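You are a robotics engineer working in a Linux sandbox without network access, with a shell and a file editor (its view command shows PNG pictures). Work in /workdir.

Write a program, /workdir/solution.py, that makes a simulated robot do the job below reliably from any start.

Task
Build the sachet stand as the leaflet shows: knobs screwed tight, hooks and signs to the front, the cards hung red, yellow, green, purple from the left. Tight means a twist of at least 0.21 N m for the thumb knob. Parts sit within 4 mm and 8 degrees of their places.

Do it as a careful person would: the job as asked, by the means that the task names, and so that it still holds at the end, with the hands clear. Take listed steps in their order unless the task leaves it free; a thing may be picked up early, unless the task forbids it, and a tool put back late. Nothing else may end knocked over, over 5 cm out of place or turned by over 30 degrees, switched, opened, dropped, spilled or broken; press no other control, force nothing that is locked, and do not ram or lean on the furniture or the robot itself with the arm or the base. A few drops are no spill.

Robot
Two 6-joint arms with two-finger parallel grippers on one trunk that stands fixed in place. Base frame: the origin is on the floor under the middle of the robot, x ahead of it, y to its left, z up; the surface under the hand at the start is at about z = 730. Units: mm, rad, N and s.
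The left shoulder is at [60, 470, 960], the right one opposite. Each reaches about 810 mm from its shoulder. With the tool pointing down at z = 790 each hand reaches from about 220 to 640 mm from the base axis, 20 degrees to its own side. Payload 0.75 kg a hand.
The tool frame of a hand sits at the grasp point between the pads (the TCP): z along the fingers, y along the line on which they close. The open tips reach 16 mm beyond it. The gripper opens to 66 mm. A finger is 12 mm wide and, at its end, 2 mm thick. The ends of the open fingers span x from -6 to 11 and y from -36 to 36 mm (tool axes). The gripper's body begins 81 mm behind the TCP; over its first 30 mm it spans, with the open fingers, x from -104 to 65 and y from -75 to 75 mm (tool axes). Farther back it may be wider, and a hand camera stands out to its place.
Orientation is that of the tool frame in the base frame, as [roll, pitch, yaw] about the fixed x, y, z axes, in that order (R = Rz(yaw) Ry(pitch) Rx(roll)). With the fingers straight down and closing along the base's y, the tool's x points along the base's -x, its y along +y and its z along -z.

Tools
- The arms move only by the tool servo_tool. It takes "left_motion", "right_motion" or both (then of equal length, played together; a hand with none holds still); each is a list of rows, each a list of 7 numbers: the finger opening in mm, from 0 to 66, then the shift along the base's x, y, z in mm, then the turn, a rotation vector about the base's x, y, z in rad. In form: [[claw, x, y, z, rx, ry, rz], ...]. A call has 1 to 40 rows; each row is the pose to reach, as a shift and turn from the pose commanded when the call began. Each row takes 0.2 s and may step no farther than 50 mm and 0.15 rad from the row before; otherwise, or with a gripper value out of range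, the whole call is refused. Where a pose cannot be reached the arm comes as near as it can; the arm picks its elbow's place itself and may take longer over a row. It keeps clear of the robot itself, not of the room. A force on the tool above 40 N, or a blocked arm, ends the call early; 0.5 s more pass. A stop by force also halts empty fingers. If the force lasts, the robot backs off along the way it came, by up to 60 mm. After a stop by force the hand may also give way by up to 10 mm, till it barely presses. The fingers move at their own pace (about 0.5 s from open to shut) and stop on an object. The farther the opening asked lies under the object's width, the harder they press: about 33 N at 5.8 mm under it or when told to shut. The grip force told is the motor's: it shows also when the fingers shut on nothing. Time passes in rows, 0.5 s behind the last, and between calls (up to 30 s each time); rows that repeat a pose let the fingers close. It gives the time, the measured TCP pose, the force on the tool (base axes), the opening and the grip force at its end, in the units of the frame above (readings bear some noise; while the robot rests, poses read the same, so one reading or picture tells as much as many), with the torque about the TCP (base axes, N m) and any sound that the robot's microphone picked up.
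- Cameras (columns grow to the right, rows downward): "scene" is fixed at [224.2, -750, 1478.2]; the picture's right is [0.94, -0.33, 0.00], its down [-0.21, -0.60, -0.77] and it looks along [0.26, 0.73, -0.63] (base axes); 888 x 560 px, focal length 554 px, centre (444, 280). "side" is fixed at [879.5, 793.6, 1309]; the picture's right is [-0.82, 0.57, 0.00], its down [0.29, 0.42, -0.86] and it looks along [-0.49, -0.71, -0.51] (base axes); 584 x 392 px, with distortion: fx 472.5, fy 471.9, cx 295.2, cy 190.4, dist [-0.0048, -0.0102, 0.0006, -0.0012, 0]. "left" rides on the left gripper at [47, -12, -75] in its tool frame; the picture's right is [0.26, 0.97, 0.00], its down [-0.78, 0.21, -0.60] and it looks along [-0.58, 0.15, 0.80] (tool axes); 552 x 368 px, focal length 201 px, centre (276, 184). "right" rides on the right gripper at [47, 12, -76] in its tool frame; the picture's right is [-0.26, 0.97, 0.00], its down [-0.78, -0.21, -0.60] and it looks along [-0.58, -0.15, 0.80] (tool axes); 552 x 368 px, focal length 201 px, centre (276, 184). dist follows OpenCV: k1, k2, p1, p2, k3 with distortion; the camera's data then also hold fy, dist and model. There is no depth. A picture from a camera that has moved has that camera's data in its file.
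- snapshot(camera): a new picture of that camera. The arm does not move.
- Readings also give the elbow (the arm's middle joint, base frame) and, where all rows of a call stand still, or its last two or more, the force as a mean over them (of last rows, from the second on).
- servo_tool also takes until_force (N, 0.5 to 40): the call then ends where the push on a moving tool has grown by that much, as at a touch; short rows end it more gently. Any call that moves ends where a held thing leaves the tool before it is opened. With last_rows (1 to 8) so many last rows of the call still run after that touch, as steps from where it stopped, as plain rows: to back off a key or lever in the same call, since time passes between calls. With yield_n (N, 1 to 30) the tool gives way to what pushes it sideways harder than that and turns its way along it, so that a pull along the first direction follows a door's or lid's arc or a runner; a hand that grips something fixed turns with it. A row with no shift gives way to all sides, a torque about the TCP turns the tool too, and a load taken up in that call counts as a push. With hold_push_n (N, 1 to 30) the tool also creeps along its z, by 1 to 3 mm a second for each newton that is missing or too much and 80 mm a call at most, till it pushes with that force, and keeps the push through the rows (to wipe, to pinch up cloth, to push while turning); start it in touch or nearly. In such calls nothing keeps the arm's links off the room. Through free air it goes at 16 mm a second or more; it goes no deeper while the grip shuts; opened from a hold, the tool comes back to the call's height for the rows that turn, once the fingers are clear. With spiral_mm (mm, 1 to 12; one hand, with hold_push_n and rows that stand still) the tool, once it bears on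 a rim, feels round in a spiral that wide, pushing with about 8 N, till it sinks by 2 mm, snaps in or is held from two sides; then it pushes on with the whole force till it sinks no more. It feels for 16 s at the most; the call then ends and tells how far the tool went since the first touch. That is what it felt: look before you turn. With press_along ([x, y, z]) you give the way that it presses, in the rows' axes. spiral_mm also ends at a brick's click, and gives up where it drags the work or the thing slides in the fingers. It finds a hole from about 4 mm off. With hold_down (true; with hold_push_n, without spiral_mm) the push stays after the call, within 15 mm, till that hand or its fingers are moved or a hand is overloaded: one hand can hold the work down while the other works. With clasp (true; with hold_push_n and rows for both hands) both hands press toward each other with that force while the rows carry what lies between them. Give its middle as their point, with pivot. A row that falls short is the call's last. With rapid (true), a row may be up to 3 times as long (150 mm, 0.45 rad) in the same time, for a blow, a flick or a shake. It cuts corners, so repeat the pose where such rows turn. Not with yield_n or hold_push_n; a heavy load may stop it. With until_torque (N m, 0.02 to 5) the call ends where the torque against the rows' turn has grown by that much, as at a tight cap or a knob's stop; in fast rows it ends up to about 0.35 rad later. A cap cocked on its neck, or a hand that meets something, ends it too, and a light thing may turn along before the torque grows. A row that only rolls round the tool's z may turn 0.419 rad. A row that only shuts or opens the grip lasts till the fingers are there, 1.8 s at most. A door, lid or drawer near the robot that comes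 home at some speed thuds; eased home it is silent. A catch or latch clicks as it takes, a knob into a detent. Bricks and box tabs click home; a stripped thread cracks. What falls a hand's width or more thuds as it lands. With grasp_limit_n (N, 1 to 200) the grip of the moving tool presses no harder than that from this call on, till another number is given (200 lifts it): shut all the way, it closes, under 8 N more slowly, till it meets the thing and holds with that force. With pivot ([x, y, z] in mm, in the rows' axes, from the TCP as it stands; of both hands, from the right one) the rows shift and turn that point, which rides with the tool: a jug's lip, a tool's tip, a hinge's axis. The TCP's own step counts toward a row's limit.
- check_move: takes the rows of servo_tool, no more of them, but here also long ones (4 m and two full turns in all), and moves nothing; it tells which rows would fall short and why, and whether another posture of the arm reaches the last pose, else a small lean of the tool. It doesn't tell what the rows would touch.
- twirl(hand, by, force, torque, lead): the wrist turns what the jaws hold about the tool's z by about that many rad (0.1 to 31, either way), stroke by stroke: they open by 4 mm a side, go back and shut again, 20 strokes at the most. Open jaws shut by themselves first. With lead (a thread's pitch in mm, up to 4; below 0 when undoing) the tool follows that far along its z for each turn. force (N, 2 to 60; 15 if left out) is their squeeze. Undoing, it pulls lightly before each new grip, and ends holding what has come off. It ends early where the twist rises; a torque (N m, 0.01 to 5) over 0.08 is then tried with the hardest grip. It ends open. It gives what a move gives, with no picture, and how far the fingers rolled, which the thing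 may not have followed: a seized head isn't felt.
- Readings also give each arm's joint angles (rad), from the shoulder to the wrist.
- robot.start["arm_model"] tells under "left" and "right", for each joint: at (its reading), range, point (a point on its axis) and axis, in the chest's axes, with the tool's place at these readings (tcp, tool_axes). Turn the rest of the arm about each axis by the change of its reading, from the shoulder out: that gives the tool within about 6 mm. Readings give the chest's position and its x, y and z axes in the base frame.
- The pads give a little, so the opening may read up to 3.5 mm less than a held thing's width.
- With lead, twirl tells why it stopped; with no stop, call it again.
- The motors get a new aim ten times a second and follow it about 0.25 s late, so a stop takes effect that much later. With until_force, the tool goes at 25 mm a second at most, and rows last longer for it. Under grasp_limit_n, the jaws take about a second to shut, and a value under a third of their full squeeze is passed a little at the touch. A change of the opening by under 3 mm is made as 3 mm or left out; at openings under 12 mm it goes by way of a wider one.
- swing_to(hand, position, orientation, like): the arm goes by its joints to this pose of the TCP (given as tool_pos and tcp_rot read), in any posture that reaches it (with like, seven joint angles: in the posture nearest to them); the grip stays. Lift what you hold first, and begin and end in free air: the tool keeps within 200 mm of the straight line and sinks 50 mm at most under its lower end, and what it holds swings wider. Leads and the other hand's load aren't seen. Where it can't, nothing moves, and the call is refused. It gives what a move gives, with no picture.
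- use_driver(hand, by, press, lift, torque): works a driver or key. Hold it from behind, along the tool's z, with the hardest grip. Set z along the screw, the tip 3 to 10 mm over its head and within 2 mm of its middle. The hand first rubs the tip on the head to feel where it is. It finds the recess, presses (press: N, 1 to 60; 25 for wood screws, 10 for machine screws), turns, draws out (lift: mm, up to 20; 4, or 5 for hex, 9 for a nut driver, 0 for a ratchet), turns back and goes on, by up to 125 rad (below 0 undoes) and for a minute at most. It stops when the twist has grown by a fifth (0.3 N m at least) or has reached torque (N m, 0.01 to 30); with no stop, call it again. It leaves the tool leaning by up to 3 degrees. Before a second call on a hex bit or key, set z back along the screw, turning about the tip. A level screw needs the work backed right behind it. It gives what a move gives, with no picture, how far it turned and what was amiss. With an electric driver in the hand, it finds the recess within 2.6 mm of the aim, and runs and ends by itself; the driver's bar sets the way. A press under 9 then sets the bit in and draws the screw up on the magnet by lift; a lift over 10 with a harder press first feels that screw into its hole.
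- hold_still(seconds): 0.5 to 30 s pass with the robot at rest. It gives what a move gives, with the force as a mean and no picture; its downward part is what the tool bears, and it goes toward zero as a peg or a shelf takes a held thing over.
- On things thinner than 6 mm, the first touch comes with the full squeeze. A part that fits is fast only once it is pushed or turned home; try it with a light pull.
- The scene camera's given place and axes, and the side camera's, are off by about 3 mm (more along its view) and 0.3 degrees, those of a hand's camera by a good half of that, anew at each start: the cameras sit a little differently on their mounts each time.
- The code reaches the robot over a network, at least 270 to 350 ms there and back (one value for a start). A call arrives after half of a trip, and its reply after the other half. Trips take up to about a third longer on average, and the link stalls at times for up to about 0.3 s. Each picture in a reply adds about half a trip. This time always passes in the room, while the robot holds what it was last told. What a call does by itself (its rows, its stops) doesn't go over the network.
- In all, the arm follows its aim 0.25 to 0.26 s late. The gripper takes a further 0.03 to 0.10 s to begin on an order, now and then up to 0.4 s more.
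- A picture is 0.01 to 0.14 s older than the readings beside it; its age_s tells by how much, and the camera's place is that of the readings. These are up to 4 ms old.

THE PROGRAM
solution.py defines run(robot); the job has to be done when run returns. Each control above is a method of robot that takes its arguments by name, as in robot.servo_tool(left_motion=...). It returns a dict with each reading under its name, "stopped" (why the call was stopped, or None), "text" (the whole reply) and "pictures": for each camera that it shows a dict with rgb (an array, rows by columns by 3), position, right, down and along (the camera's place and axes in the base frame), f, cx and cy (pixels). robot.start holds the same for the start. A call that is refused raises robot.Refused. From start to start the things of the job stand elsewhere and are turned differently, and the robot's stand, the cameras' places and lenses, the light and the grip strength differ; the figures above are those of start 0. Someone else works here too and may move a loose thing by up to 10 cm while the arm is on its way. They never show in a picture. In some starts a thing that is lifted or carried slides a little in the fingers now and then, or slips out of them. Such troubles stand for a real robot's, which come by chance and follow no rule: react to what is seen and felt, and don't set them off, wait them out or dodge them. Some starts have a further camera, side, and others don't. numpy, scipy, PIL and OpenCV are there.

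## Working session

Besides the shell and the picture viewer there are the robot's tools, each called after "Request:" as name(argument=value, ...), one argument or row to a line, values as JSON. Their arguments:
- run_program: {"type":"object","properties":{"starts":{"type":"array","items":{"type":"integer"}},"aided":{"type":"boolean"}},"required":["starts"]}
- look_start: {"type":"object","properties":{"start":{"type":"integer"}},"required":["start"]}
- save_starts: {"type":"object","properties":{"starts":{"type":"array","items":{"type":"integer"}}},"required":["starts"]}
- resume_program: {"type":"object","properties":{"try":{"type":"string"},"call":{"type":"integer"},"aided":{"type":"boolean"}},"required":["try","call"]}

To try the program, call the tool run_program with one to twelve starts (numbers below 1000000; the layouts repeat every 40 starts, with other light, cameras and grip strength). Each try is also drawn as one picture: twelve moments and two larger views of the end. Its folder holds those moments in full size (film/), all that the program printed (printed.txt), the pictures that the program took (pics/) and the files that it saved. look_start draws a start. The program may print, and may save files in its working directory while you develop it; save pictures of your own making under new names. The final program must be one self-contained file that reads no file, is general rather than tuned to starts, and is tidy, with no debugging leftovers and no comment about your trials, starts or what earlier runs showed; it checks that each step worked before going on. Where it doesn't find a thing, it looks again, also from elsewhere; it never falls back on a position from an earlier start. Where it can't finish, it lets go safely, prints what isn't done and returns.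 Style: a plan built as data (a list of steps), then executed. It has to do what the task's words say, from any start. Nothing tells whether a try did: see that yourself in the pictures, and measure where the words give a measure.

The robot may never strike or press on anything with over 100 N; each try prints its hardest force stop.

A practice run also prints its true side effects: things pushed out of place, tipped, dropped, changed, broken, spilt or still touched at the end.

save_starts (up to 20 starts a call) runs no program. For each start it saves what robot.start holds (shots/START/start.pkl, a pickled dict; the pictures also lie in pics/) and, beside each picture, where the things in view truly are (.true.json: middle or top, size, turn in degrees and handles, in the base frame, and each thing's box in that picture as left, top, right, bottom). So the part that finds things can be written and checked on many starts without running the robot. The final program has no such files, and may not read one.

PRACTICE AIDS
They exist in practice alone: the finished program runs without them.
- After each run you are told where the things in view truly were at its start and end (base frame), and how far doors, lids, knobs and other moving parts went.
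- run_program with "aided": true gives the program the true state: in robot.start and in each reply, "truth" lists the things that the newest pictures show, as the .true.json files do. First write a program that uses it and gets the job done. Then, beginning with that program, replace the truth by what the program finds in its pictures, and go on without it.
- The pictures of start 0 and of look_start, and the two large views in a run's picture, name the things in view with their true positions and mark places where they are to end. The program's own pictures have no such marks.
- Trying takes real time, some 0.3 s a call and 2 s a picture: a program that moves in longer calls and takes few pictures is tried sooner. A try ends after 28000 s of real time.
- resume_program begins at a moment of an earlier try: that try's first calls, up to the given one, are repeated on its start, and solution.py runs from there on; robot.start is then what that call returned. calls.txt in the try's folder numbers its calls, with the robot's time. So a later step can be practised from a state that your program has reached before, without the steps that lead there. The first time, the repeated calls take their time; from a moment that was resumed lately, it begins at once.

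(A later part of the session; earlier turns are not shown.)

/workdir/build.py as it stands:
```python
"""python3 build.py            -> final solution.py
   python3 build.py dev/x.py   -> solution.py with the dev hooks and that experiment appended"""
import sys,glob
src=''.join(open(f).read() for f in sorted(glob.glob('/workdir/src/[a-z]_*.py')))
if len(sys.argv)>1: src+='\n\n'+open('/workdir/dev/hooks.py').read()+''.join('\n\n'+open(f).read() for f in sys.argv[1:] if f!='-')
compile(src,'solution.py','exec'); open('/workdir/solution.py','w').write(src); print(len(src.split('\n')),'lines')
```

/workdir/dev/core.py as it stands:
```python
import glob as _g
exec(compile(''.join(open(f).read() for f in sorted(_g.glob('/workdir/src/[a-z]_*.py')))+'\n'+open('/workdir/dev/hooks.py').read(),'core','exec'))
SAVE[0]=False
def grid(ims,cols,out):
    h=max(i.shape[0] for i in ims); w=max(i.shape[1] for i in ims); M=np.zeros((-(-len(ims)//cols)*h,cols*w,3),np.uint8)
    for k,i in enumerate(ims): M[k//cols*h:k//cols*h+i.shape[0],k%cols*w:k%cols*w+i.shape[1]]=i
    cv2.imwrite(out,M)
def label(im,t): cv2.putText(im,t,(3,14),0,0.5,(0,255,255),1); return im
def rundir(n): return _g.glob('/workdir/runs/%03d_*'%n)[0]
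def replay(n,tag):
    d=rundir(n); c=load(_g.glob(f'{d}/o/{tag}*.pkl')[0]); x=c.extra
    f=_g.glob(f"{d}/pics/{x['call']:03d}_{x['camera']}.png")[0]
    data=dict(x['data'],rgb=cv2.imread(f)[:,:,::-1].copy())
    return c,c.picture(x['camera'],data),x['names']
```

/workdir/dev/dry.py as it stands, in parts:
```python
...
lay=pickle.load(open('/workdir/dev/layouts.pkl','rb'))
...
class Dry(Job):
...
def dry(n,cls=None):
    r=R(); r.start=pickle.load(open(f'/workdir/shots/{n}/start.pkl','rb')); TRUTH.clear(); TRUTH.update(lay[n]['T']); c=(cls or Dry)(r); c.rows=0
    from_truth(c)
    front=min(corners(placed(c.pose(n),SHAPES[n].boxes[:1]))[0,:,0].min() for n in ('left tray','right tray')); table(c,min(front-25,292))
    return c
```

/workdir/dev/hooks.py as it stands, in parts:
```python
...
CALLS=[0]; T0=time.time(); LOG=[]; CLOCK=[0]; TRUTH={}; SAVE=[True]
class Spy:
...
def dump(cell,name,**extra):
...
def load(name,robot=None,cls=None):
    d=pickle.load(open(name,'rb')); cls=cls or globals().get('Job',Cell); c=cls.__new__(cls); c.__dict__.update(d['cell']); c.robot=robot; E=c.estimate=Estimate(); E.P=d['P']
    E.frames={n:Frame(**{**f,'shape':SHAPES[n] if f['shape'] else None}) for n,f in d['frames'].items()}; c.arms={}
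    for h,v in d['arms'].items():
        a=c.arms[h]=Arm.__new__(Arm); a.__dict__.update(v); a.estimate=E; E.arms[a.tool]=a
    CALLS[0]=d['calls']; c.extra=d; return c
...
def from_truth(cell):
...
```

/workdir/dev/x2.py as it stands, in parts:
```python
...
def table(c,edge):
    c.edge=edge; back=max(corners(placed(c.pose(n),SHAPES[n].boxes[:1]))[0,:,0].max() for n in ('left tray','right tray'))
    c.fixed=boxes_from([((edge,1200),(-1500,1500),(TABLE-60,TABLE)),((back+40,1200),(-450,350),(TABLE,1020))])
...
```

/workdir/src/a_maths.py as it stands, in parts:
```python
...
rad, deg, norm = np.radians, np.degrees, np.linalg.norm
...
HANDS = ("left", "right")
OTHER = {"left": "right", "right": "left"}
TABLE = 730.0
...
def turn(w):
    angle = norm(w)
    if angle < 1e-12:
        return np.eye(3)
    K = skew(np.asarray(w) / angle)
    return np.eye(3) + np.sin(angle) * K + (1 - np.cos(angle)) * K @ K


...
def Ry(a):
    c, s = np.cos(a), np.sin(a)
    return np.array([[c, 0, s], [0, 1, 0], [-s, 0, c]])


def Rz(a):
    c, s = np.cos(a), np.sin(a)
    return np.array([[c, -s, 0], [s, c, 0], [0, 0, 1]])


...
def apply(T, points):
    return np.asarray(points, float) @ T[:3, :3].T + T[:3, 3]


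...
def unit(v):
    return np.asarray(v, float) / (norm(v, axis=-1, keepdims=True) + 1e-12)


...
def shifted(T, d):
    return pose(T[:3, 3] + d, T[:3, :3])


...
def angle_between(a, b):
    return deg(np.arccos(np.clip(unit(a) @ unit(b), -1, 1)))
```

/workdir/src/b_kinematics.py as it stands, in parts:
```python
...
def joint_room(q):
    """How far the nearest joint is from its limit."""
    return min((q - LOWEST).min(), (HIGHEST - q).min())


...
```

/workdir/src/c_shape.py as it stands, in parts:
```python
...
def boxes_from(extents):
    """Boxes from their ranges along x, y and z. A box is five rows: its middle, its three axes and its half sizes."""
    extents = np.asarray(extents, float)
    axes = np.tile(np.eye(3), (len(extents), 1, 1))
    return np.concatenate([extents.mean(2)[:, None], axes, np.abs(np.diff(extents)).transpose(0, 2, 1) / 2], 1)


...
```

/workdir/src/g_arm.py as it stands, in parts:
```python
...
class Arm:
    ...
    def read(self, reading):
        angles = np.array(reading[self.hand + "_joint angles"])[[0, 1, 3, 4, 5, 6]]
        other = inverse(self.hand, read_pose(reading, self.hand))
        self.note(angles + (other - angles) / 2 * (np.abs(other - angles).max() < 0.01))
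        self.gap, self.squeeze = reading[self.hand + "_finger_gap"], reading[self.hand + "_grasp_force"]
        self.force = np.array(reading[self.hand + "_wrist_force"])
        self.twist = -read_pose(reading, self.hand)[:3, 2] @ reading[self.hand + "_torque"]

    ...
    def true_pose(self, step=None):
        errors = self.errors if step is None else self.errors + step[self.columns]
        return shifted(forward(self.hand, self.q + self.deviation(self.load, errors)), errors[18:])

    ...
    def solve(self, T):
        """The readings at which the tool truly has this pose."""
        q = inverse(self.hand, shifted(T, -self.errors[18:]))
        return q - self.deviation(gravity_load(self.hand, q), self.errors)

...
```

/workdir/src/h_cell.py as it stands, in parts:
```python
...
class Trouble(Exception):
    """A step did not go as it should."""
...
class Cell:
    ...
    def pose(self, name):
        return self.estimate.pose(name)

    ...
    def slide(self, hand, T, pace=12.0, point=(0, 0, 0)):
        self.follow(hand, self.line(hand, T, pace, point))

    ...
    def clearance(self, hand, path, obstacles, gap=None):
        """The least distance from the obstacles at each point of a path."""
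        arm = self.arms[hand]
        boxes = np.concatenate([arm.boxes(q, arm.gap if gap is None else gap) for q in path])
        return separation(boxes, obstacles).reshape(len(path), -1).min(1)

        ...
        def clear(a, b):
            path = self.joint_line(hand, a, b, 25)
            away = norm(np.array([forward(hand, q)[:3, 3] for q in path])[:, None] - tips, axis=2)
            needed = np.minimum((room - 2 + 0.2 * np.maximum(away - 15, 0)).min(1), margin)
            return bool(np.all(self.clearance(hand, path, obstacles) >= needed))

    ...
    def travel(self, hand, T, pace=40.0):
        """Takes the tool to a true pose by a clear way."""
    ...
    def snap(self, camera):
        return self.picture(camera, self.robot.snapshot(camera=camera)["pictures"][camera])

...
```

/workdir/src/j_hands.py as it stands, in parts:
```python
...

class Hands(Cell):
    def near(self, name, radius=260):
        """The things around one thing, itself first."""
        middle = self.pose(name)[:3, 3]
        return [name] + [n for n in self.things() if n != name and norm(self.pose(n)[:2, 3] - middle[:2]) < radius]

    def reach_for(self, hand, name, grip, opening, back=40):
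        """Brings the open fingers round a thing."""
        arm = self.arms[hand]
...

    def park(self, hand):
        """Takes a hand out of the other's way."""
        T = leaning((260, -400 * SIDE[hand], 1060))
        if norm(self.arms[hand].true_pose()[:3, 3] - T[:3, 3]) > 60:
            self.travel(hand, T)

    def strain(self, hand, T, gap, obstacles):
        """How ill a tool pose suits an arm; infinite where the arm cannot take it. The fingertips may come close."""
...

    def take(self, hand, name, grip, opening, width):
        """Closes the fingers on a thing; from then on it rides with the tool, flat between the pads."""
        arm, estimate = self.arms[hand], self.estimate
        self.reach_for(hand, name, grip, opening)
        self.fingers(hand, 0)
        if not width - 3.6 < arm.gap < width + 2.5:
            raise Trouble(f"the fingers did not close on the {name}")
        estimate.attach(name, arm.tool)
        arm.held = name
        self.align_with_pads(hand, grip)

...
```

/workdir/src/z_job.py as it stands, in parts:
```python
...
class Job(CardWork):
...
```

```bash
cd /workdir && python3 - <<'E'
s=open('src/j_hands.py').read()
i=s.index('    def park(self'); j=s.index('    def take(self')
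moved=s[i:j]
s=s[:i]+s[j:]
s=s.replace('class Hands(Cell):','class Hands(Finding):')
open('src/j_hands.py','w').write(s)
open('src/i_find.py','w').write('''

# ---------------------------------------------------------------- finding things

GAZE = unit([0, -0.28, 1])


class Finding(Cell):
'''+moved+'''    def vantage(self, point, distance, used=(), hands=HANDS):
        """Takes a hand's camera to where it sees a point from a direction not yet used; gives the hand and that direction."""
        options = []
        for hand in hands:
            arm, mount = self.arms[hand], self.estimate.frames[hand].base
            ray = mount[:3, :3] @ GAZE
            for tilt, toward in [(0, 0), *((t, a) for t in (20, 38) for a in range(0, 360, 45))]:
                way = Rz(rad(toward)) @ Ry(-rad(tilt)) @ -Z
                for roll in rad(np.arange(0, 360, 30)):
                    R = turn(roll * way) @ Rotation.align_vectors([way], [ray])[0].as_matrix()
                    T = pose(point - distance * way - R @ mount[:3, 3], R)
                    q = arm.solve(T)
                    repeat = sum(max(40 - angle_between(way, other), 0) for other in used)
                    if joint_room(q) > 0.1:
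                        options.append((0.15 * tilt + repeat + 3 * np.abs(q - arm.q).max(), hand, T, way))
        obstacles = {hand: self.obstacles(hand, [OTHER[hand]]) for hand in hands}
        best = np.inf, None, None, None
        for cost, hand, T, way in sorted(options, key=lambda option: option[0]):
            arm = self.arms[hand]
            if cost < best[0] and self.clearance(hand, [arm.solve(T)], obstacles[hand])[0] > 35:
                best = min(best, (cost + self.strain(hand, T, arm.gap, obstacles[hand]), hand, T, way), key=lambda option: option[0])
        _, hand, T, way = best
        if hand is None:
            raise Trouble("no camera gets a view there")
        self.park(OTHER[hand])
        self.travel(hand, T)
        return hand, way
''')
E
cat > dev/x11.py <<'E'
def keep(c,cam,tag):
    p=c.snap(cam); os.makedirs('o',exist_ok=True); cv2.imwrite(f'o/{tag}_{cam}.png',p.data['rgb'][:,:,2::-1])
    dump(c,f'o/{tag}_{cam}.pkl',data={k:v for k,v in p.data.items() if k!='rgb'},camera=cam,truth=dict(TRUTH))
def run(robot):
    t0=time.time(); robot=Spy(robot); c=Job(robot)
    base=c.fixed; c.fixed=np.concatenate([base,boxes_from([((230,1200),(-800,800),(TABLE,965)),((560,1200),(-800,800),(TABLE,1040))])])
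    for h in HANDS:
        c.slide(h,shifted(c.arms[h].true_pose(),(1060-c.arms[h].true_pose()[2,3])*Z),30)
    for h in HANDS: c.park(h)
    for cam in c.grey: keep(c,cam,'park')
    h,_=c.vantage(np.array([450,-370,TABLE]),420,hands=['right']); keep(c,h,'rt')
    h,_=c.vantage(np.array([400,-20,TABLE]),420); keep(c,h,'mid')
    h,_=c.vantage(np.array([450,290,TABLE]),420,hands=['left']); keep(c,h,'lt')
    from_truth(c); table(c,200); used=[]
    for k in range(2):
        h,w=c.vantage(apply(c.pose('left tray'),(0,-120,20)),290,used,['left']); used.append(w); keep(c,h,f'close{k}')
    print('wall',time.strftime('%H:%M:%S',time.gmtime(t0)),time.time()-t0,'cpu',time.process_time(),'clock',CLOCK[0],'calls',CALLS[0])
E
cat > /tmp/t.py <<'E'
exec(open('/workdir/dev/dry.py').read())
for n in range(0,40,3):
    r=R(); r.start=pickle.load(open(f'/workdir/shots/{n}/start.pkl','rb')); TRUTH.clear(); TRUTH.update(lay[n]['T']); c=Dry(r); c.rows=0; t=time.time()
    base=c.fixed; c.fixed=np.concatenate([base,boxes_from([((230,1200),(-800,800),(TABLE,965)),((560,1200),(-800,800),(TABLE,1040))])])
    for h in HANDS:
        c.slide(h,shifted(c.arms[h].true_pose(),(1060-c.arms[h].true_pose()[2,3])*Z),30)
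    for h in HANDS: c.park(h)
    o=[c.vantage(np.array([450,-370,TABLE]),420,hands=['right']),c.vantage(np.array([400,-20,TABLE]),420),c.vantage(np.array([450,290,TABLE]),420,hands=['left'])]
    from_truth(c); table(c,200); used=[]
    for k in range(2):
        h,w=c.vantage(apply(c.pose('left tray'),(0,-120,20)),290,used,['left']); used.append(w); o.append((h,w))
    print(n,[(h[0],w.round(1)) for h,w in o],c.rows,round(time.time()-t,1))
E
python3 /tmp/t.py
```

```text
0 [('r', array([ 0.,  0., -1.])), ('r', array([ 0.,  0., -1.])), ('l', array([ 0.,  0., -1.])), ('l', array([ 0.,  0., -1.])), ('l', array([ 0. ,  0.6, -0.8]))] 147 0.3
3 [('r', array([ 0.,  0., -1.])), ('r', array([ 0.,  0., -1.])), ('l', array([ 0.,  0., -1.])), ('l', array([ 0.,  0., -1.])), ('l', array([-0.4, -0.4, -0.8]))] 152 2.7
6 [('r', array([ 0.,  0., -1.])), ('r', array([ 0.,  0., -1.])), ('l', array([ 0.,  0., -1.])), ('l', array([ 0.,  0., -1.])), ('l', array([-0. , -0.6, -0.8]))] 142 0.3
9 [('r', array([ 0.,  0., -1.])), ('r', array([ 0.,  0., -1.])), ('l', array([ 0.,  0., -1.])), ('l', array([ 0.,  0., -1.])), ('l', array([-0.4, -0.4, -0.8]))] 146 2.8
12 [('r', array([ 0.,  0., -1.])), ('r', array([ 0.,  0., -1.])), ('l', array([ 0.,  0., -1.])), ('l', array([ 0.,  0., -1.])), ('l', array([-0.4, -0.4, -0.8]))] 148 2.7
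15 [('r', array([ 0.,  0., -1.])), ('r', array([ 0.,  0., -1.])), ('l', array([ 0.,  0., -1.])), ('l', array([ 0.,  0., -1.])), ('l', array([ 0.4,  0.4, -0.8]))] 146 0.3
18 [('r', array([ 0.,  0., -1.])), ('r', array([ 0.,  0., -1.])), ('l', array([ 0.,  0., -1.])), ('l', array([ 0.,  0., -1.])), ('l', array([-0. , -0.6, -0.8]))] 146 0.3
21 [('r', array([ 0.,  0., -1.])), ('r', array([ 0.,  0., -1.])), ('l', array([ 0.,  0., -1.])), ('l', array([ 0.,  0., -1.])), ('l', array([-0. , -0.6, -0.8]))] 145 0.3
24 [('r', array([ 0.,  0., -1.])), ('r', array([ 0.,  0., -1.])), ('l', array([ 0.,  0., -1.])), ('l', array([ 0.,  0., -1.])), ('l', array([ 0.4,  0.4, -0.8]))] 147 0.3
27 [('r', array([ 0.,  0., -1.])), ('r', array([ 0.,  0., -1.])), ('l', array([ 0.,  0., -1.])), ('l', array([ 0.,  0., -1.])), ('l', array([-0. , -0.6, -0.8]))] 144 0.3
30 [('r', array([ 0.,  0., -1.])), ('r', array([ 0.,  0., -1.])), ('l', array([ 0.,  0., -1.])), ('l', array([ 0.,  0., -1.])), ('l', array([-0. , -0.6, -0.8]))] 141 0.3
33 [('r', array([ 0.,  0., -1.])), ('r', array([ 0.,  0., -1.])), ('l', array([ 0.,  0., -1.])), ('l', array([ 0.,  0., -1.])), ('l', array([-0. , -0.6, -0.8]))] 146 0.3
36 [('r', array([ 0.,  0., -1.])), ('r', array([ 0.,  0., -1.])), ('l', array([ 0.,  0., -1.])), ('l', array([ 0.,  0., -1.])), ('l', array([-0. , -0.6, -0.8]))] 147 0.3
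39 [('r', array([ 0.,  0., -1.])), ('r', array([ 0.,  0., -1.])), ('l', array([ 0.,  0., -1.])), ('l', array([ 0.,  0., -1.])), ('l', array([-0. , -0.6, -0.8]))] 145 0.3
```

```bash
cd /workdir && python3 build.py dev/x2.py dev/x11.py
```

```text
2076 lines
```

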